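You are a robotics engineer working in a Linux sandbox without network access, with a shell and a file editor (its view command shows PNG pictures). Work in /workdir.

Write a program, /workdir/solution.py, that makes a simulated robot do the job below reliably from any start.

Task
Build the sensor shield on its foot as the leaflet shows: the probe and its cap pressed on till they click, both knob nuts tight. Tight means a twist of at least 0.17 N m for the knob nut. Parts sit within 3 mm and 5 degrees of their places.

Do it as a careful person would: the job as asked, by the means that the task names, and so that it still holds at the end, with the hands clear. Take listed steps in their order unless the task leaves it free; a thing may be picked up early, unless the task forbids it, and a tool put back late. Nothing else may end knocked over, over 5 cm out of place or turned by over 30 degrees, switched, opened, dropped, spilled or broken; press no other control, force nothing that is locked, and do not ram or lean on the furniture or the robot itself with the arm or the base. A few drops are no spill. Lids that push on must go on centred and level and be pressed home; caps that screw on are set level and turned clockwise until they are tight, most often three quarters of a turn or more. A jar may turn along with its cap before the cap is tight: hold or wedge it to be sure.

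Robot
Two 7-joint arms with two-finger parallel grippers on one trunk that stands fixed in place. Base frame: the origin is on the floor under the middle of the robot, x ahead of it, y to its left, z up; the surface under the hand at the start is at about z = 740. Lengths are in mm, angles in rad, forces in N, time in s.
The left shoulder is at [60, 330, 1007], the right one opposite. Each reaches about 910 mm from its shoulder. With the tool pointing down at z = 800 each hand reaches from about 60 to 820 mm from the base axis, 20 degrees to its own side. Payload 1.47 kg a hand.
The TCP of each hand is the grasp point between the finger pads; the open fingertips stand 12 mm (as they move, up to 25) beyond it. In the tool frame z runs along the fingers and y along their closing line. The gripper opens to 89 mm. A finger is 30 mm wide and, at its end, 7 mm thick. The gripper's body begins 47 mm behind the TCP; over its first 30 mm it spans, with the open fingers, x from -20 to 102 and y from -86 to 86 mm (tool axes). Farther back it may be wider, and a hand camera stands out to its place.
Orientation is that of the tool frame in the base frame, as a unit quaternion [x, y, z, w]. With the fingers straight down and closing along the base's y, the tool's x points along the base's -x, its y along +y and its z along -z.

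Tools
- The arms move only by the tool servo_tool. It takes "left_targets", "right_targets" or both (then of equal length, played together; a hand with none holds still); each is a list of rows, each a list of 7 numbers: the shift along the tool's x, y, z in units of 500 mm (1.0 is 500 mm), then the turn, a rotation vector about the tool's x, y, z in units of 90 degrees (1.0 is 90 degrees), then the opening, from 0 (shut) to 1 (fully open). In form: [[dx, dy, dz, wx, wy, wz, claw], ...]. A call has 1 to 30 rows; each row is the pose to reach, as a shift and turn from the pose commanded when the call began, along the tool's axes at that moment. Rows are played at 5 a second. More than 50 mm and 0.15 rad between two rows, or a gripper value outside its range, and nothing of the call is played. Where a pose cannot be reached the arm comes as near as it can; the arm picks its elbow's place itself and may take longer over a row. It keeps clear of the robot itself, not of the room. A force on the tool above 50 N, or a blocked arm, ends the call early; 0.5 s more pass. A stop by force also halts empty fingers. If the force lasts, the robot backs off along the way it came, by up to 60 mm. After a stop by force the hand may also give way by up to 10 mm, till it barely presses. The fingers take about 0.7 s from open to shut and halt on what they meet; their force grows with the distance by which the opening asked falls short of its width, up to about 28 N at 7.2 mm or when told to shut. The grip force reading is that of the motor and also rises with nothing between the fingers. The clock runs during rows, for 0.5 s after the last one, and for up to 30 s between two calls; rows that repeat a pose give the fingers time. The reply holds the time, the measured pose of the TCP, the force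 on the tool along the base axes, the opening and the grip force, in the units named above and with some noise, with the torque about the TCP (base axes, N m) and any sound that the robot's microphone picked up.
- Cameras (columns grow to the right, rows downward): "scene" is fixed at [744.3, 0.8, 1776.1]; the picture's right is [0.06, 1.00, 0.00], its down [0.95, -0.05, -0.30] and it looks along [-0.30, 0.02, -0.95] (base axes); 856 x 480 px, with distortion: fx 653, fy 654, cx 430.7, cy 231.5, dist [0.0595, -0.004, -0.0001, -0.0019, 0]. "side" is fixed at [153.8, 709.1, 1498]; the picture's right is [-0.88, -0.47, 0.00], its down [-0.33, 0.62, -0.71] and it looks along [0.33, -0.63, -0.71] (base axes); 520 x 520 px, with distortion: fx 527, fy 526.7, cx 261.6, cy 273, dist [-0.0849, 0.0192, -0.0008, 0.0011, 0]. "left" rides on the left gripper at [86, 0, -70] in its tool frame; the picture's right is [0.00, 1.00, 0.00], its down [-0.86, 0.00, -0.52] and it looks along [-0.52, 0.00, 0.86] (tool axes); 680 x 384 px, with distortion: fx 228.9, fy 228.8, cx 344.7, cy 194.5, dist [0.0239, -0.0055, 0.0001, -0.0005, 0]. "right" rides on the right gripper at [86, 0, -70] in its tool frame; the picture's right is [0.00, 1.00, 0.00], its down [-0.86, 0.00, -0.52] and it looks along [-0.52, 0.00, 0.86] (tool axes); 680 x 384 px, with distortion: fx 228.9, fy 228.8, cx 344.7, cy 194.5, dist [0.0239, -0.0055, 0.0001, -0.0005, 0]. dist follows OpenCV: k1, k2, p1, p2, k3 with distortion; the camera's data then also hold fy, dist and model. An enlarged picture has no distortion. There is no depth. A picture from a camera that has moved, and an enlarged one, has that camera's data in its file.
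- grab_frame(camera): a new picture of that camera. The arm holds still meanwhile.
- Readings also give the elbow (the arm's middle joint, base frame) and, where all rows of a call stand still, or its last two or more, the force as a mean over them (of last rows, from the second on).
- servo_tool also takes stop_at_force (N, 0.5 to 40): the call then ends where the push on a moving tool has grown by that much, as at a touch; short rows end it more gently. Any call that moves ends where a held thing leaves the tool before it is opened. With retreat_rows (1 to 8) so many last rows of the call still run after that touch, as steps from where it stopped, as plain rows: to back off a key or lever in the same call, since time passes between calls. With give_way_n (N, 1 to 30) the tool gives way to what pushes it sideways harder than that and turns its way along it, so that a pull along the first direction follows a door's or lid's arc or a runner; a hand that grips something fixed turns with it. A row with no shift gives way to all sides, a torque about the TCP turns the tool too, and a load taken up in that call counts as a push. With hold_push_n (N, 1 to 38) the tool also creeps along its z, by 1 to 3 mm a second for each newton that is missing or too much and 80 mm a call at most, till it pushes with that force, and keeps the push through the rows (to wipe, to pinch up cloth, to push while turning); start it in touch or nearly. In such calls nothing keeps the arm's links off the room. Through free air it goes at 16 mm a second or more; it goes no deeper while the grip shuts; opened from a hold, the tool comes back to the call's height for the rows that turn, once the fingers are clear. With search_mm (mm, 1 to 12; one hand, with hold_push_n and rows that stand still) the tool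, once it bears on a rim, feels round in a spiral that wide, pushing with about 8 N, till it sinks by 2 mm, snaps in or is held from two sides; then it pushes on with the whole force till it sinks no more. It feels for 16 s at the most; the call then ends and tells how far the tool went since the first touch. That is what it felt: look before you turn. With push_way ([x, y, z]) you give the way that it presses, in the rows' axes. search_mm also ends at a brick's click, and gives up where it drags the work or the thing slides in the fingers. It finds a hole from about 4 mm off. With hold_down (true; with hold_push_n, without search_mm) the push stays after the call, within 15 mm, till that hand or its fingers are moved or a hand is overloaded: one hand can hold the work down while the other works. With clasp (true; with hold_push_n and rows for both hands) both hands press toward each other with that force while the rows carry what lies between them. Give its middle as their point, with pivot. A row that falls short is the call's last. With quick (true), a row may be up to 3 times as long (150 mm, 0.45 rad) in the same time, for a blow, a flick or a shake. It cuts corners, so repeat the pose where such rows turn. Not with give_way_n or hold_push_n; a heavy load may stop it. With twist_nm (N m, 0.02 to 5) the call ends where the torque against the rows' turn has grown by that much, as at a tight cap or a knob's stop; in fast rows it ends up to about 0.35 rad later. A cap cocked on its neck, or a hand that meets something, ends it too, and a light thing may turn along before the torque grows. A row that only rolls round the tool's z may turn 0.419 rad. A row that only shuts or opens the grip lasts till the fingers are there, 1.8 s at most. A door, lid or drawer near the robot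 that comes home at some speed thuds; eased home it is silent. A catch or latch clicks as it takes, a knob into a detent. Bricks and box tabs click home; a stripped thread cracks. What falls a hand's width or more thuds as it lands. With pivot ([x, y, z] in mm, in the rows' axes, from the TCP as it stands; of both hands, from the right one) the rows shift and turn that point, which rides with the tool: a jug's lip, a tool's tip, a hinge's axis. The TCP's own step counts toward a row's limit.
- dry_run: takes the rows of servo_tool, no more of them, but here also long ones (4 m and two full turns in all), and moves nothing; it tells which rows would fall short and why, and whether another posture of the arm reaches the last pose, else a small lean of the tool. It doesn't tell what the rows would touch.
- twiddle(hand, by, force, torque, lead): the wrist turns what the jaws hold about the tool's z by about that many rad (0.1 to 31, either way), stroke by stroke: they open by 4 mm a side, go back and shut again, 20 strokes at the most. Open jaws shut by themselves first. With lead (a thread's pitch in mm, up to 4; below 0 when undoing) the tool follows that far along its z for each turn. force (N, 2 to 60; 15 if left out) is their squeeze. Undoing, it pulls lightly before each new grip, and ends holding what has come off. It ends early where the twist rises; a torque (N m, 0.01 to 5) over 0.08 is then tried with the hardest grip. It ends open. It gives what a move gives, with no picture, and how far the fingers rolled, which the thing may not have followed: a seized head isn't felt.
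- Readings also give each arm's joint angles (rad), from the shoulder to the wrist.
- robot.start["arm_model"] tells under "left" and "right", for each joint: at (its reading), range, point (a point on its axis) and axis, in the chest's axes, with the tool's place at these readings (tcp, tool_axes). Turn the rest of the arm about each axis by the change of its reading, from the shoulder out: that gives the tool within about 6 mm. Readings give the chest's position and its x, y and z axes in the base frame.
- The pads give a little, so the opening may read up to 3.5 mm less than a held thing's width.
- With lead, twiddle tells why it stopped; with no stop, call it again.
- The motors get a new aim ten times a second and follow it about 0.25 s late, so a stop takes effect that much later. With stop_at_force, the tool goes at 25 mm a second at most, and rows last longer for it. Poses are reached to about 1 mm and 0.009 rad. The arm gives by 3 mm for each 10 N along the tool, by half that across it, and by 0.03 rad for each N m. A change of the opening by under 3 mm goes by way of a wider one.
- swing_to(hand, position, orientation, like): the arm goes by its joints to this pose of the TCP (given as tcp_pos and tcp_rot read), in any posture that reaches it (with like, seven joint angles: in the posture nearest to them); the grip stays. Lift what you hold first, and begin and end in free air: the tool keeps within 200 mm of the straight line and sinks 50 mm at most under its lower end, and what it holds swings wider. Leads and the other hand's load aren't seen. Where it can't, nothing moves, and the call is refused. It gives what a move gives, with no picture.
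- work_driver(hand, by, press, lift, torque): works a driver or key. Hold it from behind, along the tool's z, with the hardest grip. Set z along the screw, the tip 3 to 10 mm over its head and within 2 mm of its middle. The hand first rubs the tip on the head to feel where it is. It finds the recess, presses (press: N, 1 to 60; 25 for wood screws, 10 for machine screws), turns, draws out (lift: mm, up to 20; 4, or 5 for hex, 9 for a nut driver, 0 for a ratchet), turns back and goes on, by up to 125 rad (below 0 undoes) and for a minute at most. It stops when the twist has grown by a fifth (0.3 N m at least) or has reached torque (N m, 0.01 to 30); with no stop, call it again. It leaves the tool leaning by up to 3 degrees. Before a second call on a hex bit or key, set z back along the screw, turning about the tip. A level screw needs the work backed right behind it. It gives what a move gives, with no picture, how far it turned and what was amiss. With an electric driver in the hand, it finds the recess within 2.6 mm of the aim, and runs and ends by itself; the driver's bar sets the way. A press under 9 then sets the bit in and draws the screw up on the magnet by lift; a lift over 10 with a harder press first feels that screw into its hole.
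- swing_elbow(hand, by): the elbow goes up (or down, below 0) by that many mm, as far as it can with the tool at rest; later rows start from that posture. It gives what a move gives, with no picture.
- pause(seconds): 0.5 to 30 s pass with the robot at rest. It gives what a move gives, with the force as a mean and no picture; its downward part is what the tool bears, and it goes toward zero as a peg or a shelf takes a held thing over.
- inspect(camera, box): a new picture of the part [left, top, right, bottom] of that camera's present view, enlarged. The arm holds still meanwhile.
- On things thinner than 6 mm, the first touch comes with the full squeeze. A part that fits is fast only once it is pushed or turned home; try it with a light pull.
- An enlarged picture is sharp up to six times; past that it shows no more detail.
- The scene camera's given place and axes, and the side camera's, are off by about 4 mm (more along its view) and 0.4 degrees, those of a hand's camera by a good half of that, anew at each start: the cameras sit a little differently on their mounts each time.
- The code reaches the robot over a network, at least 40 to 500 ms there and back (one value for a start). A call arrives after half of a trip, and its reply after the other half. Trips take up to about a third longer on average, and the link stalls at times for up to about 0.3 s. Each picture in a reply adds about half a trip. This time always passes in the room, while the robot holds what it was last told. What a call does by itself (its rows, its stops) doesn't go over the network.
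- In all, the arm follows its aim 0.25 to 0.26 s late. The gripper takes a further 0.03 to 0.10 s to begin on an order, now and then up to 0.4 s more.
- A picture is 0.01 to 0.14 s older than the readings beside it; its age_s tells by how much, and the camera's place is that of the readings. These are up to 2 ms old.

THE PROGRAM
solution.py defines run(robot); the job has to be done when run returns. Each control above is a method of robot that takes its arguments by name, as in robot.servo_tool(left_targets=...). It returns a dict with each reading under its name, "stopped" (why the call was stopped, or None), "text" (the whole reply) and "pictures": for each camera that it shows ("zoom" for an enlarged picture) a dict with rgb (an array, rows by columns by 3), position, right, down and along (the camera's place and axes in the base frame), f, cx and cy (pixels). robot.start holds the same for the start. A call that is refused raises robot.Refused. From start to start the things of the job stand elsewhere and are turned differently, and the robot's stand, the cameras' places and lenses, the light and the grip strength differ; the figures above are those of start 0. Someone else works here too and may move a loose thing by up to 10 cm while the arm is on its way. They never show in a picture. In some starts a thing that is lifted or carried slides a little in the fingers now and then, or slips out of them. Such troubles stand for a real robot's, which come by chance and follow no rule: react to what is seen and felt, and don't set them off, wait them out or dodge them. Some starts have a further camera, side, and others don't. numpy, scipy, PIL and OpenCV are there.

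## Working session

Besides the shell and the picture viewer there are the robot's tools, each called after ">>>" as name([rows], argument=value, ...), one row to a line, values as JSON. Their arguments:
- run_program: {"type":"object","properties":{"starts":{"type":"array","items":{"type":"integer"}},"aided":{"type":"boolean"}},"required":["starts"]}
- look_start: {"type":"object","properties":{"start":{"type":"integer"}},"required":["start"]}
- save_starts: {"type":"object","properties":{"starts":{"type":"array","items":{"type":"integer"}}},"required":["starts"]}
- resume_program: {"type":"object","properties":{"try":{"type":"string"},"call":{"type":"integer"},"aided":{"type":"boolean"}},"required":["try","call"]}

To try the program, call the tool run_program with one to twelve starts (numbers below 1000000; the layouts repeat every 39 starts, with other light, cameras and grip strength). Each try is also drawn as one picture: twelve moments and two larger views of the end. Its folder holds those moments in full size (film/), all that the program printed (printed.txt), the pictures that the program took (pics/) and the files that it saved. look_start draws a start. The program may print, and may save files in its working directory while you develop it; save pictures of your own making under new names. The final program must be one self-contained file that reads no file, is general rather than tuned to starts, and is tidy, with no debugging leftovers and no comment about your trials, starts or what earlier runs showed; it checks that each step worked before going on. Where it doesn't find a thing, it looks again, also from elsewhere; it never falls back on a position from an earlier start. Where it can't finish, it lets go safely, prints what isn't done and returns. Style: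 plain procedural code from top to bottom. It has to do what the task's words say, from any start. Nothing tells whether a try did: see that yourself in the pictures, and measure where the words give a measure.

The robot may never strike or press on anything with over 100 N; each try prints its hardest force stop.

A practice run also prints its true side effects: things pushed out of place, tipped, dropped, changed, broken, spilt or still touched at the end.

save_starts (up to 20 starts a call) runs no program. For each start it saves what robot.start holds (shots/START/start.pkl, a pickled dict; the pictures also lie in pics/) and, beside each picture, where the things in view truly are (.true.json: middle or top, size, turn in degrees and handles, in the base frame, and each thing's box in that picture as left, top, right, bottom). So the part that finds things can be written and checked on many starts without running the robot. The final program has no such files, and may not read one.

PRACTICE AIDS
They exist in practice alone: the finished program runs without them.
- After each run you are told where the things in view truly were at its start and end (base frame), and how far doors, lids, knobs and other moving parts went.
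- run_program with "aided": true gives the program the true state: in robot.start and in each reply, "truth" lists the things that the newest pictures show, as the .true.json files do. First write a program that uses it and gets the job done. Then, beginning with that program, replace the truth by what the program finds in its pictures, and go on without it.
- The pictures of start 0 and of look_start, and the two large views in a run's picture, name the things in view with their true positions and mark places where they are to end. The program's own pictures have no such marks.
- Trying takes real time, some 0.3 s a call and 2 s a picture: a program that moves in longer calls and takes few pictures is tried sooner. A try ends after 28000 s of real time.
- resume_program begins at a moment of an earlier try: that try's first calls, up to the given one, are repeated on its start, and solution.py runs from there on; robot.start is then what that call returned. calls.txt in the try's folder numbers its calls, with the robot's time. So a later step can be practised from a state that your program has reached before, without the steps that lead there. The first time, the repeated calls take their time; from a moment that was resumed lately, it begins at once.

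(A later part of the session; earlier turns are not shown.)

```bash
cd /workdir; cat dev/p4_plan.py; cat dev/dbg.py dev/off.py dev/ed.py dev/mk.sh
```

```text
# ---------------------------------------------------------------- choosing how to take and to put a part

# For each kind: the band of heights that the pads may take, its width, and the fingertips' height when it stands.
GRIPS = {
    "spacer": (0.0, 16.0, 14.0, 3.0),
    "nut": (3.8, 18.0, 23.0, 7.0),
    "probe": (0.0, 26.0, 16.0, 11.0),
    "cap": (0.0, 27.0, 18.8, 9.0),
    "ring": (14.0, 24.0, 50.0, 15.5),
    "roof": (14.0, 26.0, 16.0, 15.5),
}
RELEASE = 7.0
PINCH_COST = 14.0


def in_tool(part, place, axes):
    return dict(part, base=(part["base"] - place) @ axes, axes=axes.T @ part["axes"])


def in_room(held, place, axes):
    return dict(held, base=place + axes @ held["base"], axes=axes @ held["axes"])


def tool_pose(held, goal):
    """The tool's pose that puts a held part in a given pose."""
    axes = goal["axes"] @ held["axes"].T
    return goal["base"] - axes @ held["base"], axes


def grip_middle(part):
    low, high = GRIPS[part["kind"]][:2]
    return part["base"] + part["axes"][:, 2] * (low + high) / 2


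def by_the_ends(held):
    return abs(held["axes"][1, 2]) > 0.7


def grip_width(held):
    return held.get("felt width") or (length(held["kind"]) if by_the_ends(held) else GRIPS[held["kind"]][2])


def squared_up(held):
    """A part as the flat pads leave it: midway between them, with its axis along them or across."""
    axis = held["axes"][:, 2]
    wanted = unit(axis * ([0, 1, 0] if by_the_ends(held) else [1, 0, 1]))
    held = moved(held, np.r_[0, 0, 0, np.cross(axis, wanted)])
    return dict(held, base=held["base"] - middle(held) * [0, 1, 0])


def bite(held, beyond=0.0):
    """A measure, in square mm, of how much of a part's axis lies well within the pads, were they longer by so much."""
    low, high = GRIPS[held["kind"]][:2]
    points = np.arange(low + 0.25, high, 0.5)[:, None] * UP
    if by_the_ends(held):
        points = 5 * np.array([heading(angle) for angle in range(0, 360, 15)])
    x, _, z = (held["base"] + points @ held["axes"].T).T
    flutes = 2.5 * np.linalg.norm(held["axes"][:2, 2]) * (held["kind"] == "nut")
    return float(np.clip(np.minimum(15 - abs(x), fingertip(grip_width(held)) + beyond - flutes - z), 0, 5).sum() / 2)


def ways_to_take(part):
    """Yaws, tilts, offsets and spare openings of the hand, each after its cost, the plainest first."""
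    kind, own_yaw = part["kind"], bearing(part["axes"][:, 0 if on_end(part) else 2])
    if kind in LARGE:
        yaws = [(abs(skew) / 30, own_yaw + skew + half) for skew in (0, -12, 12, -24, 24) for half in (0, 180)]
    elif on_end(part):
        yaws = [(0, yaw) for yaw in range(0, 360, 15)]
    else:
        skews = np.arange(0, 360, 22.5)
        angles = np.arcsin(abs(np.sin(np.radians(skews))) * min(1.0, np.linalg.norm(part["axes"][:2, 2])))
        by_ends = 2 + 10 * (np.pi / 2 - angles) if kind in ("spacer", "nut") else np.inf
        yaws = list(zip(np.minimum(10 * angles, by_ends), own_yaw + skews))
    offsets = (0, -4, 4, -8, 8, -11, 11) if on_end(part) else range(-18, 19, 2)
    return sorted((cost + abs(tilt) / 20 + abs(offset) / 8 + (spare < 10), yaw, tilt, offset, spare) for cost, yaw in yaws
                  for tilt in (0, -10, 10, -20, 20, -30, 30, 45, 60) for offset in offsets for spare in (10, 5))


def misgivings(take):
    """A cost for each earlier failure of much the same grasp."""
    return sum(2.5 for place, axes in world["failed"]
               if np.linalg.norm(place - take["place"]) < 20 and np.linalg.norm(turn_between(axes, take["axes"])) < 0.3)


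def grasp(part, maps, yaw, tilt, offset, spare):
    """The tool's pose for one way to take a part, as low as is wanted and there is room for; or None.
    Where the pads cannot get down to the part's middle, it is a pinch, for which they go down till they touch."""
    axes = attitude(yaw, tilt)
    loose = in_tool(part, np.zeros(3), axes)
    width = grip_width(loose)
    spare += 14 * np.linalg.norm(squared_up(loose)["axes"][:, 2] - loose["axes"][:, 2])
    corners = np.array([[-15, 0, fingertip(width)], [15, 0, fingertip(width)]]) @ axes.T
    edge = corners[0] + (corners[1] - corners[0]) * (0.5 - 0.4 * np.clip(tilt / 20, -1, 1))
    place = grip_middle(part) + heading(yaw) * offset - edge
    place[2] = bottom(part) + (GRIPS[part["kind"]][3] if upright(part) else 1.2) - corners[:, 2].min()
    points = np.vstack([hand_points(round(width)), hand_points(round(width + spare))])
    place[2] += max(0.0, 1.0 - headroom(maps[0], points, place, axes))
    held = squared_up(in_tool(part, place, axes))
    pinch = bite(held) < 12
    hold = bite(held, 7.5 * pinch)
    if pinch and (hold < 8 or tilt or part["kind"] in LARGE):
        return None
    cost = 70 / hold + PINCH_COST * pinch + 1.5 * (headroom(maps[1], points, place, axes) < 0) + 15 * max(0.0, 0.27 - part["rating"])
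    take = {"part": part, "place": place - 2.5 * pinch * UP, "axes": axes, "width": width + spare, "held": held, "pinch": pinch}
    return dict(take, cost=cost + misgivings(take))


def lookout(take, maps):
    """A place for the tool, short of a grasp, from where the camera has a clear view of the part; or None."""
    axes, target = take["axes"], middle(take["part"]) + 8 * UP
    place = target - axes[:, 2] * (70 + 0.5 * radius(take["part"]["kind"]) + length(take["part"]["kind"]) / 2)
    points = hand_points(round(take["width"]))
    place[2] += max(0.0, 20 - headroom(np.maximum(maps[1], target[2]), points, place, axes))
    line = np.linspace(target, place + axes @ CAMERA_PLACE, 60)[8:]
    return place if (line[:, 2] > maps[0][cells(line)]).all() else None


def way_to_put(held, goal, maps):
    """The tool's lowest pose over a goal, and its cost; or None where the hand has no room."""
    place, axes = tool_pose(held, goal)
    if abs(axes[2, 1]) > 0.1 or axes[2, 2] > 0.1 or axes[2, 0] < -0.8:
        return None
    if goal["how"] == "screw" and (axes[2, 2] > -0.999 or abs(held["base"][0]) > 1.5):
        return None
    points = np.vstack([hand_points(round(grip_width(held))), hand_points(round(grip_width(held) + RELEASE))])
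    short = max(0.0, 0.8 - headroom(maps[0], points, place, axes))
    if short > goal["may fall"]:
        return None
    cramped = headroom(maps[1], points, place + short * UP, axes) < -0.5
    hidden = goal["how"] == "press" and abs(axes[:, 1] @ world["built"][0]["axes"][:, 0]) < 0.2
    level = max(0.0, 0.4 + axes[2, 2])
    low_view = max(0.0, -0.28 - axes[2, 0]) * (goal["how"] != "rest")
    cost = short / (20 if goal["how"] == "thread" else 3) + 1.5 * cramped + 0.7 * hidden + 2.5 * level + 35 * low_view
    return {"goal": goal, "put place": place + short * UP, "put axes": axes, "put cost": cost + goal.get("lean", 0) / 15}


def best_move(part, goals, bound=PINCH_COST):
    """The cheapest way for one hand to take a part and put it in one of some poses, if any is under a bound."""
    maps, best = height_map(part), None
    put_maps = [maps[0], height_map(part, *[rod for rod in world["rods"] if overlap(rod, goals[0])])[1]]
    hands = [hand for hand in HANDS if all(
        np.linalg.norm((middle(thing) - shoulder(hand))[:2]) < 900 for thing in (part, goals[0]))]
    puts = {}
    for cost, *way in ways_to_take(part):
        if cost + 1 >= bound:
            break
        take = grasp(part, maps, *way)
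        if take is None or cost + take["cost"] >= bound:
            continue
        key = np.r_[take["held"]["axes"][:, 2], grip_middle(take["held"])].round(2).tobytes()
        if key not in puts or part["kind"] in LARGE or goals[0]["how"] == "rest":
            puts[key] = sorted(filter(None, (way_to_put(take["held"], goal, put_maps) for goal in goals)), key=lambda put: put["put cost"])
        if not puts[key] or cost + take["cost"] + puts[key][0]["put cost"] >= bound:
            continue
        take["lookout"] = lookout(take, maps)
        for hand in hands if take["lookout"] is not None else ():
            joints = posture(hand, take["place"], take["axes"])
            if joints is None or posture(hand, take["lookout"], take["axes"]) is None:
                continue
            start = cost + take["cost"] + 0.7 * world[hand]["parked"] + 0.2 * min(2.0, abs(joints - joint_angles(hand)).max())
            for put in puts[key]:
                if start + put["put cost"] >= bound:
                    break
                if hand not in put:
                    over = put["put place"] + UP * max(put["goal"]["entry"] + 15, 40)
                    put[hand] = None if posture(hand, over, put["put axes"]) is None else posture(hand, put["put place"], put["put axes"])
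                total = np.inf if put[hand] is None else start + put["put cost"] + 0.25 * abs(put[hand] - joints).max()
                if total < bound:
                    best, bound = {**take, **put, "hand": hand, "total": total, "goals": goals}, total - 0.05
    return best and dict(best, goal=dict(best["goal"], axes=best["put axes"] @ best["held"]["axes"]))


def aim_at(part, how, entry=0.0, may_fall=0.0):
    """A goal: a part's pose, how it gets there, from what height it is guided, and how far it may slide by itself."""
    return dict(part, **{"how": how, "entry": entry, "may fall": may_fall}, rating=1.0)


def turned(goal, step=15):
    return [dict(goal, axes=turn(np.radians(yaw) * UP) @ goal["axes"]) for yaw in range(0, 360, step)]


def free_spots(part):
    """Bare places on the mat with room for a part and the fingers, the handiest first."""
    bare = cv2.distanceTransform((world["mat"] & (height_map(part)[0] <= MAT_Z)).astype(np.uint8), cv2.DIST_L2, 3)[::5, ::5]
    points, foot = plane(MAT_Z, 5), world["built"][0]["base"]
    need = radius(part["kind"]) + (2 if part["kind"] in LARGE else 14)
    reach = np.max([np.linalg.norm((points - shoulder(hand))[..., :2], axis=-1) for hand in HANDS], axis=0)
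    merit = (np.minimum(bare, need + 25) + 0.4 * np.minimum(np.linalg.norm(points - foot, axis=-1), 150)
             - 0.3 * np.maximum(reach - 640, 0) - 0.03 * np.linalg.norm(points - middle(part), axis=-1))
    merit[bare < need] = -np.inf
    spots = []
    while len(spots) < 5 and merit.max() > -np.inf:
        spots.append(points[np.unravel_index(merit.argmax(), merit.shape)].astype(float))
        merit[np.linalg.norm(points - spots[-1], axis=-1) < 60] = -np.inf
    return spots


def stance(part):
    """1 for a part that stands upright, 0 for one that lies, -1 for one that stands on its head."""
    return int(np.round(0.7 * part["axes"][2, 2]))


def rests(kind, spot, stand):
    """Poses in which a part can be let go on a spot to end in a given stance; a nut rights itself from a lean."""
    leans = (0, 12, 24) if kind == "nut" and stand > 0 else (0,)
    ends = {yaw: aim_at(tipped(kind, spot, yaw, 90 - 90 * stand), "rest", may_fall=3.0 if stand else 1.0) for yaw in range(0, 360, 30)}
    return [dict(end, **tipped(kind, spot, yaw, 90 - 90 * stand + lean), lean=lean, end=end) for lean in leans for yaw, end in ends.items()]


def with_part_at(part, pose, plan):
    """What a plan gives once a part has been moved to another pose."""
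    parts = world["parts"]
    world["parts"] = [other for other in parts if other is not part] + [pose]
    result = plan(pose)
    world["parts"] = parts
    return result


def relay_move(part, goals):
    """A move to a free spot from where the part is easier to take on: a nut is stood up, other parts keep their lie."""
    kind = part["kind"]
    for spot in free_spots(part):
        if upright(part) or kind == "nut":
            poses = rests(kind, spot, 1)
            fit_poses = poses if kind in LARGE else poses[:1]
            ready = [pose for pose in fit_poses if with_part_at(part, pose, lambda pose: best_move(pose, goals, 6.0))]
            move = ready and best_move(part, ready if kind in LARGE else poses)
            if move:
                return move
    for spot in [] if upright(part) else free_spots(part):
        onward = rests(kind, spot, 1) if kind == "nut" else goals
        ready = [pose for pose in rests(kind, spot, 0) if with_part_at(part, pose, lambda pose: best_move(pose, onward, 9.0))]
        move = ready and best_move(part, ready)
        if move:
            return move
    return move_aside(part, PINCH_COST) if stance(part) < 0 else None


def move_aside(part, bound):
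    """A move to a free spot on which the part stays as it is, or drops level from a lean."""
    moves = (best_move(part, rests(part["kind"], spot, stance(part)), bound) for spot in free_spots(part)[:2])
    return next(filter(None, moves), None)


def way_out(part):
    """The direction in which a lying part has least far to roll till the fingers have room to take it."""
    across, maps = unit(np.cross(UP, part["axes"][:, 2])), height_map(part)
    for distance, side in itertools.product(range(15, 240, 15), (1, -1)):
        there = moved(part, np.r_[side * distance * across, 0, 0, 0])
        takes = (grasp(there, maps, *way) for cost, *way in ways_to_take(there) if cost < 3)
        if maps[0][cells(middle(there))] < bottom(part) + 3 and any(take and not take["pinch"] for take in takes):
            return side * across
    raise Trouble(f"the {part['kind']} is hemmed in")


def next_move(parts, goals):
    """The best move for one of some parts: straight to the goal, by way of a free spot, a neighbour aside, or a pinch."""
    best = None
    for part in parts:
        best = best_move(part, goals, best["total"] - 0.1 if best else 9.0) or best
    for part in parts:
        best = best or relay_move(part, goals) or best_move(part, goals)
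    for part, other in itertools.product(parts, world["parts"]):
        gap = np.linalg.norm(middle(other) - middle(part)) - radius(other["kind"]) - radius(part["kind"])
        if other is not part and gap < 25:
            best = best or move_aside(other, PINCH_COST)
    for part in parts:
        best = best or move_aside(part, 2.5 * PINCH_COST)
    return best


# ---------------------------------------------------------------- the leaflet's steps

PITCH = 18.4


def steps(foot):
    """The parts in the leaflet's order, each as the poses in which it may end."""
    base, yaw = foot["base"], bearing(foot["axes"][:, 0])
    rod_tops = [rod["base"] for rod in rods(foot)]
    plan = [("the probe", turned(aim_at(standing("probe", base + 16 * UP), "press", 7.0))),
            ("the cap", turned(aim_at(standing("cap", base + 43 * UP), "press", 20.0)))]
    for level in range(5):
        seat = 16 + level * PITCH
        for top in rod_tops:
            spacer = standing("spacer", top + (seat - ROD_TOP) * UP)
            plan.append((f"a spacer of level {level + 1}", turned(aim_at(spacer, "thread", ROD_TOP - seat, ROD_TOP - seat - 13))))
        plate = standing("ring" if level < 4 else "roof", base + (seat + 4) * UP, yaw)
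        plan.append((f"ring {level + 1}" if level < 4 else "the roof", turned(aim_at(plate, "thread", ROD_TOP - seat - 16, 4.0), 180)))
    for top in rod_tops:
        nut = standing("nut", top + (16 + 5 * PITCH - ROD_TOP) * UP)
        plan.append(("a knob nut", turned(aim_at(nut, "screw", ROD_TOP - 16 - 5 * PITCH))))
    return plan


# ==== development only
import pickle as _pk, time as _tm, traceback as _tb, sys as _sys
_LOG=[];_CK=[];_T0=_tm.time();np.set_printoptions(suppress=True,precision=2,linewidth=200)
def say(*a):
    with open('o.txt','a') as f: print(*a,file=f)
def _short(s): return s.split('; the commanded')[0].replace('the force on the tool changed by as much as was asked','FORCE').replace('stopped in ','').replace(' (left hand)','').replace(' (right hand)','')
_call=call;_NOW=[0,0];_TR=[None]
def call(control,**k):
    try: r=_call(control,**k)
    except Trouble as e: _NOW[1]+=1;say('   !!',e);raise
    _NOW[0]=r.get('time',_NOW[0]);_NOW[1]+=1;_TR[0]=r.get('truth')
    if control!='inspect' and (r.get('stopped') or r.get('heard') or control in('twiddle','pause') or 'hold_push_n' in k):
        h=k.get('hand') or [x for x in HANDS if x+'_targets' in k or not world[x]['parked'] and control=='pause'][0]
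        ex={a:b for a,b in r.items() if not a.startswith(HANDS+('chest','stop')) and a not in('pictures','text','time','truth')}
        f=_sys._getframe(1);ch=[]
        while f and len(ch)<3:
            if f.f_code.co_name not in('g','slide','nudge'): ch.append(f.f_code.co_name)
            f=f.f_back
        say('   >','<'.join(ch),_NOW,tool(h)[0].round(1),'F',r.get(h+'_wrist_force'),'T',r.get(h+'_torque'),'w',opening(h),_short(r.get('stopped') or ''),str(ex).replace('the '+h+' tool went since the first touch','went'))
    return r
_enlarge=enlarge
def enlarge(hand,box):
    v=_enlarge(hand,box)
    f=_sys._getframe(1)
    while f.f_code.co_name in('look_at','g'): f=f.f_back
    pic={k:x for k,x in v['picture'].items() if k!='rgb'}
    _LOG.append(dict(pic=pic,jpg=cv2.imencode('.jpg',v['rgb'],[1,97])[1],tag=f.f_code.co_name,hand=hand,width=opening(hand),held=world[hand]['held'],time=_NOW[0],call=_NOW[1],
       mount=world[hand]['mount'],bias=world[hand]['bias'],built=list(world.get('built',[])),parts=list(world.get('parts',[])),truth=_TR[0]))
    return v
def _wrap(name,show):
    f=globals()[name]
    def g(*a,**k):
        c0=_NOW[1]
        try: r=f(*a,**k)
        except Trouble as e: say(' TROUBLE in',name,_NOW,e);raise
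        _NOW.append(_NOW[1]-c0)
        try: t=show(r,*a,**k)
        except Exception as e: t='show failed '+repr(e)
        del _NOW[2:]
        if t is not None: say(f'{name} t{_NOW[0]:.0f} c{_NOW[1]} v{len(_LOG)-1}',t)
        return r
    globals()[name]=g
def _p(p): return 'None' if not p else f"{p['kind']}{'' if p['axes'][2,2]>.97 else 'L%.0f'%bearing(p['axes'][:,2])}{'' if abs(p['axes'][2,2])<.05 or p['axes'][2,2]>.97 else '/%.0f'%np.degrees(np.arccos(p['axes'][2,2].clip(-1,1)))} {middle(p).round(1)} {p.get('rating',p.get('score',0)):.2f}"
def _att(a): return f"yaw {bearing(np.cross(a[:,1],UP)):.0f} tilt {np.degrees(np.arctan2(a[2,0],-a[2,2])):.0f}"
def _keep():
    import copy
    keep={k:copy.deepcopy(x) for k,x in world.items() if k not in('robot','pictures','mat','ground','text','truth')}
    for k in ('mat','ground'):
        if k in world: keep[k]=cv2.imencode('.png',world[k].astype(np.uint16))[1]
    keep['lens']={h:{k:x for k,x in world['pictures'][h].items() if k not in('rgb','edges','materials')} for h in HANDS}
    return keep
def _dump():
    _pk.dump(dict(log=_LOG,world=_keep(),ck=_CK),open('log.pkl','wb'));say('real',round(_tm.time()-_T0),'sim',_NOW)
def _ck(): _CK.append((_NOW[1],_keep()));return f'checkpoint {len(_CK)-1} built {len(world["built"])} real {_tm.time()-_T0:.0f}'
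def _miss(h,p,a): return f"{(tool(h)[0]-p).round(1)} {(1000*turn_between(a,tool(h)[1])).round()} n{_NOW[2]}"
_wrap('calibrate',lambda r,h,V,f:f"{h} {len(V)} mount {world[h]['mount']} foot {r['base']} {bearing(r['axes'][:,0]):.2f}")
_wrap('take_stock',lambda r,V:f'{len(world["parts"])}: '+' | '.join(_p(p) for p in sorted(world['parts'],key=lambda p:p['kind'])))
_wrap('get_bearings',lambda r:_ck())
_wrap('do_step',lambda r,g:_ck()+'\n')
_wrap('look_closely',lambda r,m:f"{_p(m['part'])} -> {_p(r)} n{len(world['parts'])}")
_wrap('line_up',lambda m,g:f"{m['hand']} {_p(m['part'])} take {_att(m['axes'])} bite {bite(m['held']):.0f}{' PINCH'*m['pinch']} -> {m['goal']['how']} {m['goal'].get('lean','')} {_att(m['put axes'])} cost {m['total']:.1f}")
_settle=settle
def settle(h,p,a,w):
    global nudge
    n0=nudge;tr=[(tool(h)[0]-p).round(1)]
    def nudge(*x,**k): r=n0(*x,**k);tr.append((tool(h)[0]-p).round(1));return r
    try: _settle(h,p,a,w)
    finally: nudge=n0
    say('settle',w,(1000*turn_between(a,tool(h)[1])).round(),' '.join(str(t.tolist()).replace(' ','') for t in tr))
_wrap('pick_up',lambda r,m:f"w {opening(m['hand'])} held {world[m['hand']]['held']['base'].round(1)}")
for _n in ('thread_on','press_on','screw_on','set_down','peck'): _wrap(_n,lambda r,h,*a:f"off {(held_part(h)['base']-world[h]['goal']['base']).round(1)} F {world[h+'_wrist_force']} w {opening(h)}")
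_wrap('seen_in_hand',lambda r,v,h,s:f" d {(middle(r)-middle(h)).round(1)} rot {np.degrees(turn_between(h['axes'],r['axes'])).round(1)} score {r['score']:.2f} offset {world[v['hand']]['offset']}")
_wrap('shift_foot',lambda r,o,n,a:f" {(n-o)[:2]} {a:.2f} -> {world['built'][0]['base'][:2]} {bearing(world['built'][0]['axes'][:,0]):.1f}")
_wrap('follow_rods',lambda r,v,x:None if r else 'FAILED')
_wrap('sits_right',lambda r,h,g:r)
_wrap('shows_in_place',lambda r,h,g:None if r else 'NOT SEEN')
_wrap('find_tower',lambda r,h:'')
_wrap('tighten',lambda r,i:f"{i}")
_wrap('feel_down',lambda r,h:f"{r} h {height_over(h):.1f} F {world[h+'_wrist_force']}")
_wrap('yielding',lambda r,h,x:f"{x:.1f} F {world[h+'_wrist_force']} T {world[h+'_torque']} {tool(h)[0].round(1)}")
def _room(h,way):
    H=height_map()[1];P=riding_points(h);return min(headroom(H,P,*forward(h,j)[:2]) for j in way[1:])
def _odd(r,h,g,m):
    room=_room(h,r[1]);arch=abs(r[1][12]-(r[1][0]+r[1][24])/2).max()
    if room<15 or arch>.1 or not m: return f"{h} rise {r[0]} fall {r[2]} room {room:.0f} arch {arch:.2f} may {m} from {joint_angles(h)} to {g}"
_wrap('route',_odd)
_swing=swing
def swing(h,p,a,j):
    j0=joint_angles(h);r=_swing(h,p,a,j)
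    if not r or abs(joint_angles(h)-j).max()>.45: say('   swing',r,'from',j0,'like',j,'got',joint_angles(h))
    return r
_wrap('push_home',lambda r,h,c:f"{r} clicks {world['clicks']} F {world[h+'_wrist_force']} z {tool(h)[0]}")
_wrap('come_over',lambda r,i,h,w:f"{r} {i}")
_run=run;_RES=[]
def run(robot):
    try:
        if robot.start['time']<1:
            _run(robot)
            return
        _NOW[1],W=_pk.load(open(_RES[0]+'/log.pkl','rb'))['ck'][_RES[1]]
        world.update(W,robot=robot);world['mat']=cv2.imdecode(W['mat'],-1)>0;world['ground']=cv2.imdecode(W['ground'],-1).astype(np.float32)
        world['pictures']={h:dict(W['lens'][h],rgb=np.zeros((384,680,3),np.uint8)) for h in HANDS}
        for h in HANDS: world[h].setdefault('goal',None)
        for p in world['parts']+world['built']: p.setdefault('rating',1.0)
        for i in range(len(world['built'])-1,_RES[2]): do_step(i)
        for h in HANDS: free_hand(h);park(h)
    except Exception: say(_tb.format_exc());print('EXC')
    finally: _dump()
# offline helpers
import pickle,glob,sys,json,types,time,os
for f in sorted(glob.glob('/workdir/dev/p[0-9]_*.py')): exec(compile(open(f).read(),f,'exec'))
sys.path.insert(0,'/workdir/dev');from mont import mont
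np.set_printoptions(suppress=True,precision=2,linewidth=170)
def truth(s):
    T={}
    for f in glob.glob(f'/workdir/shots/{s%39}/pics/*.true.json'):
        for t in json.load(open(f))['things']: T[(t['name'],tuple(t['centre']))]=t
    return list(T.values())
def setup(s):
    rb=types.SimpleNamespace(start=pickle.load(open(f'/workdir/shots/{s%39}/start.pkl','rb')));begin(rb)
def draw(view,parts,scale=1,label=True):
    im=cv2.resize(np.ascontiguousarray(view['rgb'][...,::-1]),None,fx=scale,fy=scale,interpolation=cv2.INTER_CUBIC)
    for p in parts:
        uv=(project(view,outline(p,view['position'])[0])+.5)*scale-.5
        for u in uv: cv2.circle(im,(int(round(u[0]*4)),int(round(u[1]*4))),3,(0,0,255),-1,shift=2)
        if label and len(uv): cv2.putText(im,f"{p['kind'][:3]}{'' if upright(p) else 'L'} {p.get('rating',p.get('score',0)):.2f}",(int(uv[:,0].mean())-25,int(uv[:,1].max())+14),0,.5,(255,255,0),1,cv2.LINE_AA)
    return im
def load(run):
    D=pickle.load(open(run+'/log.pkl','rb'));s=int(run.rstrip('/').split('start')[1]);setup(s)
    for k,x in D['world'].items():
        if k in('mat','ground'): x=cv2.imdecode(x,-1);x=x>0 if k=='mat' else x.astype(np.float32)
        world[k]=x
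    V=[]
    for e in D['log']:
        pic=dict(e['pic'],rgb=cv2.imdecode(e['jpg'],1));pic.setdefault('opening',e['width']);pic.pop('edges',None);pic.pop('materials',None)
        v=mounted(e['hand'],pic);v.update({k:e[k] for k in e if k not in('pic','jpg','parts')});v['known']=e['parts'];V.append(v)
    return V
def restore(run,i):
    D=pickle.load(open(run+'/log.pkl','rb'));setup(int(run.split('start')[1]));W=D['ck'][i][1]
    world.update(W);world['mat']=cv2.imdecode(W['mat'],-1)>0;world['ground']=cv2.imdecode(W['ground'],-1).astype(np.float32)
    world['pictures']={h:dict(W['lens'][h],rgb=np.zeros((384,680,3),np.uint8)) for h in HANDS}
def edit(name,*pairs):
    p='/workdir/dev/'+name;s=open(p).read()
    for a,b in pairs:
        assert s.count(a)==1,(name,a,s.count(a));s=s.replace(a,b)
    open(p,'w').write(s)
def between(name,a,b):
    s=open('/workdir/dev/'+name).read();i=s.index(a);return s[i:s.index(b,i+1)] if b else s[i:]
#!/bin/bash
cd /workdir; cat dev/p[0-9]_*.py dev/dbg.py "$@" > solution.py; python -c "import solution"
```

```bash
cd /workdir; ls runs | tail -15; for d in runs/02[05]_*; do grep -h -B1 '^peck' $d/o.txt | grep -A1 'peck<screw_on' | grep -v '^--' | paste - - | sed 's/   > lower<peck<screw_on//; s/FORCE.*peck/ peck/' | cut -c1-170 | sed "s/^/${d##*start} /"; done
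```

```text
023_start24
023_start35
024_start24
025_start52
025_start54
025_start58
025_start59
025_start61
025_start62
025_start63
025_start64
025_start72
025_start73
025_start74
025_start75
12  [981.9, 587] [479.9  33.8 896.7] F [1.3, -0.5, 0.7] T [-0.01, -0.03, -0.13] w 21.9 row 7:  peck t982 c587 v119 off [-0.2  0.   5.7] F [1.3, -0.5, 0.7] w 21.9
27  [860.4, 602] [429.5   7.8 897.8] F [1.0, 0.2, 0.6] T [-0.08, 0.06, 0.01] w 22.7 row 7:  peck t860 c602 v128 off [-0.8  0.1  6. ] F [1.0, 0.2, 0.6] w 22.7
27  [1045.1, 641] [429.  -64.2 897.4] F [0.0, -0.6, 1.6] T [0.01, -0.04, -0.02] w 22.0 row 7:  peck t1045 c641 v135 off [-0.1 -0.3  6.4] F [0.0, -0.6, 1.6] w 22.0
28  [807.0, 633] [529.4 157.9 897.7] F [0.5, 0.9, 1.9] T [-0.02, 0.05, 0.0] w 22.5 row 8:  peck t807 c633 v120 off [-0.4 -0.   6.3] F [0.5, 0.9, 1.9] w 22.5
29  [1125.3, 577] [579.7   7.7 898.9] F [-0.1, -0.6, -0.1] T [0.01, -0.01, 0.0] w 21.3 row 7:  peck t1125 c577 v116 off [0.7 0.2 8. ] F [-0.1, -0.6, -0.1] w 21.3
31  [993.4, 606] [582.  -15.1 902.1] F [0.0, 0.6, 0.9] T [-0.02, 0.04, -0.03] w 21.2 row 7:  peck t993 c606 v122 off [1.  0.2 6.1] F [0.0, 0.6, 0.9] w 21.2
8  [1154.2, 707] [530.  108.3 898.2] F [0.2, 0.1, 1.6] T [-0.03, 0.0, 0.0] w 22.8 row 7:  peck t1154 c707 v137 off [-0.6 -0.4  6.6] F [0.2, 0.1, 1.6] w 22.8
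8  [1337.0, 731] [530.1  35.4 896.9] F [-0.2, 0.1, 0.6] T [-0.02, -0.01, 0.02] w 22.8 row 7:  peck t1337 c731 v142 off [ 0.1 -0.6  6.7] F [-0.2, 0.1, 0.6] w 22.8
9  [908.0, 571] [528.8   5.9 898.1] F [-1.0, -0.9, 0.8] T [0.05, 0.02, 0.02] w 21.4 row 8:  peck t908 c571 v118 off [-0.3  0.6  6.1] F [-1.0, -0.9, 0.8] w 21.4
9  [1089.2, 601] [529.1 -66.4 897.5] F [-0.9, 0.4, 0.7] T [-0.01, -0.1, 0.0] w 22.0 row 7:  peck t1089 c601 v123 off [0.2 0.4 6.5] F [-0.9, 0.4, 0.7] w 22.0
54  [937.5, 619] [480.2 156.5 897. ] F [-0.5, 0.0, -2.7] T [-0.02, 0.03, -0.04] w 22.7 row 7:  peck t938 c619 v127 off [-0.2 -0.6  5.8] F [-0.5, 0.0, -2.7] w 22.7
54  [1124.3, 644] [480.5  83.2 897.6] F [0.0, 0.2, 0.7] T [-0.02, -0.04, -0.02] w 22.9 row 6:  peck t1124 c644 v132 off [ 0.3 -0.1  5.9] F [0.0, 0.2, 0.7] w 22.9
58  [950.2, 611] [430.7 156.8 897.1] F [-0.2, -0.7, -0.1] T [0.05, 0.03, -0.16] w 21.8 row 7:  peck t950 c611 v113 off [-0.8 -0.2  6.3] F [-0.2, -0.7, -0.1] w 21.8
58  [1168.0, 652] [431.3  83.4 896.9] F [0.1, 0.7, 0.0] T [-0.02, -0.05, -0.04] w 22.3 row 7:  peck t1168 c652 v120 off [ 0.7 -0.5  6. ] F [0.1, 0.7, 0.0] w 22.3
59  [1020.7, 590] [581.   57.2 897.6] F [-0.8, -0.3, -0.3] T [-0.01, -0.02, -0.03] w 22.1 row 7:  peck t1021 c590 v115 off [-0.3 -0.5  5.8] F [-0.8, -0.3, -0.3] w 22.1
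59  [1208.3, 623] [581.4 -16.9 900.5] F [0.1, 0.4, 0.7] T [0.02, 0.05, -0.01] w 22.0 row 6:  peck t1208 c623 v120 off [ 0.4 -0.2  6.5] F [0.1, 0.4, 0.7] w 22.0
61  [1073.6, 642] [580.3  35.1 897.5] F [0.0, 1.1, 0.5] T [0.05, -0.04, -0.01] w 21.1 row 7:  peck t1074 c642 v125 off [ 0.5 -0.1  6.2] F [0.0, 1.1, 0.5] w 21.1
63  [1944.6, 999] [531.  107.4 896.7] F [0.8, -0.4, 0.8] T [-0.01, -0.04, -0.03] w 21.2 row 7:  peck t1945 c999 v166 off [-0.2 -0.8  6.3] F [0.8, -0.4, 0.8] w 21.2
63  [2202.3, 1056] [530.9  34.8 897.1] F [0.2, -0.6, 0.2] T [-0.03, 0.04, 0.01] w 22.8 row 7:  peck t2202 c1056 v174 off [-0.1 -0.4  6.7] F [0.2, -0.6, 0.2] w 22.8
64  [1005.5, 665] [429.8 156.8 897.5] F [-0.5, -0.4, -0.7] T [-0.02, -0.04, 0.01] w 22.8 row 7:  peck t1006 c665 v126 off [-0.3  0.5  6.5] F [-0.5, -0.4, -0.7] w 22.8
64  [1479.1, 853] [430.4  83.2 897.1] F [0.1, -0.2, 0.6] T [0.01, 0.03, -0.05] w 22.3 row 7:  peck t1479 c853 v152 off [-0.4 -0.   6.4] F [0.1, -0.2, 0.6] w 22.3
72  [967.6, 625] [429.6  58.3 897.2] F [0.9, -1.6, 0.8] T [0.06, -0.02, -0.01] w 22.9 row 7:  peck t968 c625 v115 off [-0.3  0.7  6.7] F [0.9, -1.6, 0.8] w 22.9
72  [1178.5, 667] [430.3 -15.1 896.7] F [-0.1, 0.2, 1.1] T [0.01, -0.02, 0.04] w 22.8 row 7:  peck t1178 c667 v122 off [ 0.2 -0.7  6.3] F [-0.1, 0.2, 1.1] w 22.8
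73  [1206.9, 713] [528.3 103.6 897. ] F [0.3, -0.2, 0.7] T [0.1, -0.03, 0.0] w 21.8 row 7:  peck t1207 c713 v134 off [ 1.  -0.4  5.9] F [0.3, -0.2, 0.7] w 21.8
74  [891.8, 658] [529.8 108.7 898.3] F [-0.5, -1.0, -0.7] T [-0.03, 0.01, 0.0] w 21.4 row 7:  peck t892 c658 v126 off [-0.7 -0.3  7.4] F [-0.5, -1.0, -0.7] w 21.4
75  [1026.4, 771] [530.1 209.3 897.4] F [1.0, -0.3, 0.7] T [-0.01, 0.03, -0.04] w 21.4 row 7:  peck t1026 c771 v129 off [0.3 0.3 5.7] F [1.0, -0.3, 0.7] w 21.4
```

```bash
cd /workdir; grep -n -B14 -A22 'peck t892' runs/025_start74/o.txt | cut -c1-230; echo ------; grep -n -B6 -A14 'peck t1125' runs/020_start29/o.txt | cut -c1-230
```

```text
310-thread_on t856 c629 v121 off [-0.3 -0.2  0.8] F [0.6, 0.3, 0.3] w 16.0
311-sits_right t858 c632 v122 True
312-do_step t858 c632 v122 checkpoint 17 built 18 real 1264
313-
314-look_closely t869 c637 v123 nut [ 700.2 -200.2  749. ] 0.57 -> nut [ 699.5 -199.6  749. ] 0.49 n2
315-line_up t869 c637 v123 right nut [ 699.5 -199.6  749. ] 0.49 take yaw 180 tilt 0 bite 41 -> screw  yaw 180 tilt 0 cost 1.9
316-settle 0.7 [0. 0. 2.] [1.0,0.1,-0.2] [-0.5,-0.1,-0.1]
317-settle 1.0 [0. 0. 2.] [-0.2,0.2,-0.2]
318-seen_in_hand t876 c642 v124  d [-1.   0.1 -0. ] rot [ 0. -0. -0.] score 0.37 offset [-0.88  1.29  1.54]
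319-pick_up t877 c643 v124 w 21.4 held [-1.   0.1 31.8]
320-shift_foot t881 c646 v125  [-0.18  0.72] -0.10 -> [529.41  71.89] 89.9
321-seen_in_hand t882 c648 v126  d [0.  0.  0.1] rot [ 0. -0.  0.] score 0.36 offset [-0.89  1.16  1.45]
322-settle 0.35 [0. 0. 2.] [0.3,0.2,-0.9] [-0.3,0.5,0.1] [0.6,-0.3,0.1] [-0.8,0.2,-0.2] [0.7,-0.5,-0.1] [0.6,-0.2,0.7] [-0.8,-0.4,-0.1] [-0.2,0.5,-0.1] [-0.3,0.4,-0.1]
323-   > lower<peck<screw_on [891.8, 658] [529.8 108.7 898.3] F [-0.5, -1.0, -0.7] T [-0.03, 0.01, 0.0] w 21.4 row 7: FORCE {}
324:peck t892 c658 v126 off [-0.7 -0.3  7.4] F [-0.5, -1.0, -0.7] w 21.4
325-   > twiddle<run_down<screw_on [910.5, 659] [531.8 107.7 896.4] F [0.5, -0.4, -0.5] T [-0.01, 0.02, 0.01] w 0.1 the grip shut on nothing {'fingers rolled': 2.094, 'strokes': 2}
326-   > twiddle<screw_on<put [912.6, 660] [531.8 107.7 896.4] F [0.1, 0.7, -0.1] T [-0.03, -0.01, 0.06] w 0.1 the jaws are shut, and hold nothing {'fingers rolled': 0.0, 'strokes': 0}
327- TROUBLE in screw_on [912.6, 660] the nut does not run down
328-look_closely t952 c668 v128 nutL-150 [516.8 150.2 762.4] 0.39 -> None n2
329-look_closely t992 c674 v130 nutL-151 [516.4 149.9 762.4] 0.42 -> None n2
330-look_closely t1032 c680 v132 nutL-152 [516.1 150.  762.4] 0.42 -> None n2
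331-look_closely t1073 c686 v134 nutL-150 [516.3 149.8 762.4] 0.41 -> None n2
332-look_closely t1112 c692 v136 nutL-152 [516.4 149.6 762.4] 0.42 -> None n2
333-look_closely t1153 c699 v139 nutL-151 [516.2 149.9 762.4] 0.42 -> None n2
334-look_closely t1193 c705 v141 nutL-152 [516.2 149.7 762.4] 0.42 -> None n2
335-look_closely t1232 c711 v143 nutL-150 [516.5 150.1 762.4] 0.41 -> None n2
336-look_closely t1270 c717 v145 nutL-151 [516.6 149.9 762.4] 0.41 -> None n2
337-look_closely t1310 c723 v147 nutL-151 [516.4 149.7 762.4] 0.42 -> None n2
338-look_closely t1350 c729 v149 nutL-150 [516.6 149.9 762.4] 0.41 -> None n2
339-look_closely t1389 c735 v151 nutL-150 [516.6 149.9 762.4] 0.42 -> None n2
340- TROUBLE in line_up [1395.0, 739] no nut is found that a hand can take
341- TROUBLE in do_step [1395.0, 739] no nut is found that a hand can take
342-look_closely t1430 c742 v154 nutL-150 [516.6 149.8 762.4] 0.42 -> None n2
343-look_closely t1468 c748 v156 nutL-152 [516.6 149.9 762.4] 0.43 -> None n2
344-look_closely t1508 c754 v158 nutL-150 [516.6 149.9 762.4] 0.42 -> None n2
345-look_closely t1546 c760 v160 nutL-151 [516.7 150.1 762.4] 0.42 -> None n2
346-look_closely t1586 c766 v162 nutL-150 [516.6 149.9 762.4] 0.41 -> None n2
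------
293-route t1108 c568 v114 right rise 140.0 fall 200.0 room 12 arch 0.00 may True from [ 0.01  1.05 -0.04  0.94  0.04  1.15 -0.29] to [ 0.61  0.45 -0.    1.58 -0.    1.12 -0.44]
294-route t1110 c569 v114 right rise 0.0 fall 180.0 room 11 arch 0.00 may True from [-0.01  1.12 -0.04  0.41  0.04  1.61 -0.29] to [ 0.61  0.45 -0.    1.58 -0.    1.12 -0.44]
295-shift_foot t1116 c572 v115  [-0.28 -0.03] 0.05 -> [579.02 -29.6 ] 90.1
296-seen_in_hand t1119 c574 v116  d [ 0.  -0.   0.1] rot [ 0. -0.  0.] score 0.32 offset [-1.05  0.13  0.6 ]
297-settle 0.35 [-4. -2. -2.] [-0.6,-0.9,0.3] [0.0,-0.1,0.4]
298-   > lower<peck<screw_on [1125.3, 577] [579.7   7.7 898.9] F [-0.1, -0.6, -0.1] T [0.01, -0.01, 0.0] w 21.3 row 7: FORCE {}
299:peck t1125 c577 v116 off [0.7 0.2 8. ] F [-0.1, -0.6, -0.1] w 21.3
300-   > twiddle<screw_on<put [1186.4, 578] [579.1   7.  897. ] F [0.4, -0.2, 0.2] T [0.01, 0.01, 0.02] w 32.3  {'fingers rolled': 19.199, 'strokes': 7}
301-   > twiddle<screw_on<put [1254.5, 579] [578.9   8.1 895. ] F [0.3, 0.8, -0.1] T [0.01, -0.03, 0.03] w 32.3  {'fingers rolled': 18.675, 'strokes': 7}
302-   > twiddle<screw_on<put [1286.3, 580] [578.8   7.9 894.7] F [-0.2, -0.7, 0.1] T [0.02, -0.03, -0.01] w 32.3 the twist at the wrist rose to the torque asked for {'fingers rolled': 3.211, 'strokes': 4}
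303-screw_on t1286 c580 v116 off [0.  0.8 3.8] F [-0.2, -0.7, 0.1] w 32.3
304-sits_right t1289 c583 v117 True
305-do_step t1289 c583 v117 checkpoint 18 built 19 real 2123
306-
307-look_closely t1296 c586 v118 nut [ 498.3 -223.   760. ] 0.51 -> nut [ 498.2 -223.1  760. ] 0.36 n1
308-line_up t1296 c586 v118 right nut [ 498.2 -223.1  760. ] 0.36 way [90  0  0 10] -> screw yaw 75 tilt 0 cost 1.9
309-settle 0.7 [-1. -1.  0.] [-1.5,-0.8,-0.2] [0.0,0.1,-0.5]
310-settle 1.0 [-1. -1.  0.] [1.6,1.0,0.4] [0.0,0.5,0.5]
311-seen_in_hand t1306 c592 v119  d [-0.5 -0.1 -0. ] rot [-0.  0. -0.] score 0.38 offset [-1.05  0.93  1.02]
312-pick_up t1308 c593 v119 w 22.5 held [ 0.2 -0.1 32.7]
313-shift_foot t1314 c597 v120  [0.31 1.66] 0.38 -> [579.33 -27.94] 90.5
```

```bash
cd /workdir; grep -n -B4 -A3 '!!' runs/025_start64/o.txt | cut -c1-260 | head -50; echo; grep -n -B3 -A3 '!!' runs/025_start72/o.txt | cut -c1-260 | head -30; for s in 52 54; do grep -n -B5 -A2 'did not get' runs/025_start$s/o.txt | cut -c1-260; done; grep -h -c '!!' runs/02[05]*/o.txt | tr '\n' ' '
```

```text
276-settle 1.0 [-4.  2. -6.] [0.2,-0.4,0.5]
277-seen_in_hand t891 c578 v110  d [-0.4 -0.2 -0. ] rot [ 0.   0.7 -0. ] score 0.46 offset [-0.18 -1.21  1.26]
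278-pick_up t892 c579 v110 w 13.4 held [-6.6 -0.2 23. ]
279-shift_foot t898 c582 v111  [-0.72  0.19] -0.15 -> [429.85 119.83] 90.1
280:   !! swing_to was refused: it found no way there; nothing moved
281-seen_in_hand t910 c589 v112  d [-0.1 -0.   0. ] rot [-0.  0. -0.] score 0.47 offset [ 0.27 -1.33  0.37]
282-settle 0.35 [1. 2. 4.] [0.1,-0.2,0.7]
283-peck t915 c591 v112 off [-0.1 -0.4 16.6] F [0.3, -0.2, 0.8] w 13.0
--
331-settle 0.7 [ 3.  3. -1.] [-0.1,1.9,0.2] [-0.0,-0.1,-0.2]
332-settle 1.0 [ 1. -7. -1.] [0.8,-0.7,0.9] [0.5,-0.1,-0.5]
333-seen_in_hand t1190 c686 v130  d [-0.4 -0.3 -0. ] rot [-0. -0. -0.] score 0.32 offset [-0.36 -0.8   1.  ]
334-pick_up t1191 c687 v130 w 21.1 held [-15.5  -0.3  17.7]
335:   !! swing_to was refused: it found no way there; nothing moved
336:   !! swing_to was refused: it found no way there; nothing moved
337:   !! swing_to was refused: it found no way there; nothing moved
338:   !! swing_to was refused: it found no way there; nothing moved
339:   !! swing_to was refused: it found no way there; nothing moved
340-   > lower<set_down<put [1205.7, 699] [ 417.1 -205.9  780.4] F [-0.3, 0.4, 0.1] T [0.01, 0.0, -0.02] w 21.1 row 13: FORCE {}
341-set_down t1206 c699 v130 off [ 0.7 -0.6  0.2] F [-0.3, 0.4, 0.1] w 21.1
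342-look_closely t1222 c706 v132 nutL180 [ 413.  -206.1  762.4] 0.42 -> nutL-0 [ 410.3 -206.3  762.4] 0.37 n1
--
345-settle 0.7 [ 2. -0.  1.] [-1.3,-1.2,0.1] [0.0,-0.3,0.2]
346-settle 1.0 [-6.  4.  1.] [-0.1,1.1,0.7] [-0.2,1.0,0.7] [0.7,-0.4,-0.2]
347-seen_in_hand t1238 c715 v134  d [-0.1 -0.3 -0. ] rot [-0.  0. -0.] score 0.29 offset [-0.35 -1.15  0.85]
348-pick_up t1239 c716 v134 w 21.2 held [-17.6  -0.3  14.9]
349:   !! swing_to was refused: it found no way there; nothing moved
350:   !! swing_to was refused: it found no way there; nothing moved
351:   !! swing_to was refused: it found no way there; nothing moved
352:   !! swing_to was refused: it found no way there; nothing moved
353:   !! swing_to was refused: it found no way there; nothing moved
354-   > lower<set_down<put [1255.8, 730] [ 419.5 -191.   777.2] F [0.3, 0.0, -1.2] T [0.02, -0.05, 0.02] w 21.2 row 14: FORCE {}
355-set_down t1256 c730 v134 off [ 0.9 -0.8 -0.1] F [0.3, 0.0, -1.2] w 21.2
356-look_closely t1279 c738 v137 nutL0 [ 410.6 -190.3  762.4] 0.36 -> nutL-0 [ 410.8 -190.9  762.4] 0.42 n1
--
358-settle 0.7 [ 2. -0. -1.] [-1.3,-0.5,-1.2] [-0.4,-0.8,0.7] [-0.2,0.1,0.4]
359-settle 1.0 [ 2. -0. -1.] [0.4,0.3,-0.3]
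360-seen_in_hand t1290 c744 v138  d [-0.1 -0.2 -0. ] rot [0. 0. 0.] score 0.28 offset [-0.48 -1.14  0.94]
361-pick_up t1291 c745 v138 w 21.3 held [-18.2  -0.2  14.9]
362:   !! swing_to was refused: it found no way there; nothing moved
363:   !! swing_to was refused: it found no way there; nothing moved
364:   !! swing_to was refused: it found no way there; nothing moved
365:   !! swing_to was refused: it found no way there; nothing moved
366-   > lower<set_down<put [1305.9, 757] [ 419.7 -180.   777.2] F [0.8, 0.5, -0.1] T [-0.01, 0.01, -0.01] w 21.3 row 12: FORCE {}
367-set_down t1306 c757 v138 off [0.5 0.3 0. ] F [0.8, 0.5, -0.1] w 21.3
368-look_closely t1327 c764 v140 nutL0 [ 410.3 -179.3  762.4] 0.36 -> nutL-0 [ 410.5 -179.5  762.4] 0.42 n1
--
370-settle 0.7 [-8. -2. -1.] [1.9,-0.3,-0.3] [-0.1,0.4,-0.1]
371-settle 1.0 [ 6.  4. -1.] [1.0,-0.5,0.1] [-1.0,0.8,0.0] [0.1,0.2,0.2]
372-seen_in_hand t1338 c771 v141  d [-0.1 -0.1 -0. ] rot [-0.  0. -0.] score 0.30 offset [-0.3  -1.06  0.49]

231-sits_right t748 c479 v93 True
232-do_step t748 c479 v93 checkpoint 14 built 15 real 1013
233-
234:   !! swing_to was refused: it found no way there; nothing moved
235:   !! swing_to was refused: it found no way there; nothing moved
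236:   !! swing_to was refused: it found no way there; nothing moved
237:   !! swing_to was refused: it found no way there; nothing moved
238:   !! swing_to was refused: it found no way there; nothing moved
239-look_closely t755 c488 v93 spacerL177 [ 224.8 -235.1  747. ] 0.32 -> None n5
240-look_closely t762 c490 v94 spacerL9 [ 226.1 -272.5  747. ] 0.41 -> spacerL8 [ 226.3 -272.8  747. ] 0.52 n5
241-line_up t762 c490 v94 left spacerL8 [ 226.3 -272.8  747. ] 0.52 take yaw -172 tilt 0 bite 80 -> thread  yaw 90 tilt 90 cost 4.9
--
251-sits_right t802 c517 v98 True
252-do_step t802 c517 v98 checkpoint 15 built 16 real 1071
253-
254:   !! swing_to was refused: it found no way there; nothing moved
255:   !! swing_to was refused: it found no way there; nothing moved
256:   !! swing_to was refused: it found no way there; nothing moved
257-look_closely t812 c525 v98 spacerL177 [ 224.8 -234.9  747. ] 0.40 -> None n4
258-look_closely t815 c527 v99 spacerL177 [ 224.8 -234.9  747. ] 0.40 -> spacerL178 [ 225.1 -235.   747. ] 0.54 n4
259-line_up t815 c527 v99 left spacerL178 [ 225.1 -235.   747. ] 0.54 take yaw -2 tilt 0 bite 78 -> thread  yaw -120 tilt 90 cost 6.7
--
262-seen_in_hand t823 c531 v100  d [ 0.2 -0.   0. ] rot [-0. -0.  0.] score 0.58 offset [0.38 0.59 0.55]
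263-pick_up t824 c532 v100 w 13.3 held [-12.   -0.   19.7]
264-route t827 c534 v100 left rise 0.0 fall 40.0 room 32 arch 0.00 may False from [ 1.23  0.51  0.07  1.68 -0.04  0.96 -1.86] to [ 1.35  0.72 -0.05  1.77 -0.89  2.    2.63]
265:   !! swing_to was refused: it found no way there; nothing moved
266-shift_foot t837 c541 v101  [-0.44 -0.19] -0.10 -> [429.34  21.06] 89.8
267-seen_in_hand t840 c543 v102  d [-0.1 -0.  -0. ] rot [ 0. -0. -0.] score 0.57 offset [-0.31  0.64  0.15]
268-settle 0.35 [ 1. -0.  0.] [-0.1,-1.0,0.1] [0.2,-0.0,-0.0]
0 17 0 0 1 0 0 0 0 0 1 0 0 0 1 0 0 0 0 23 9 0 0 0 
```

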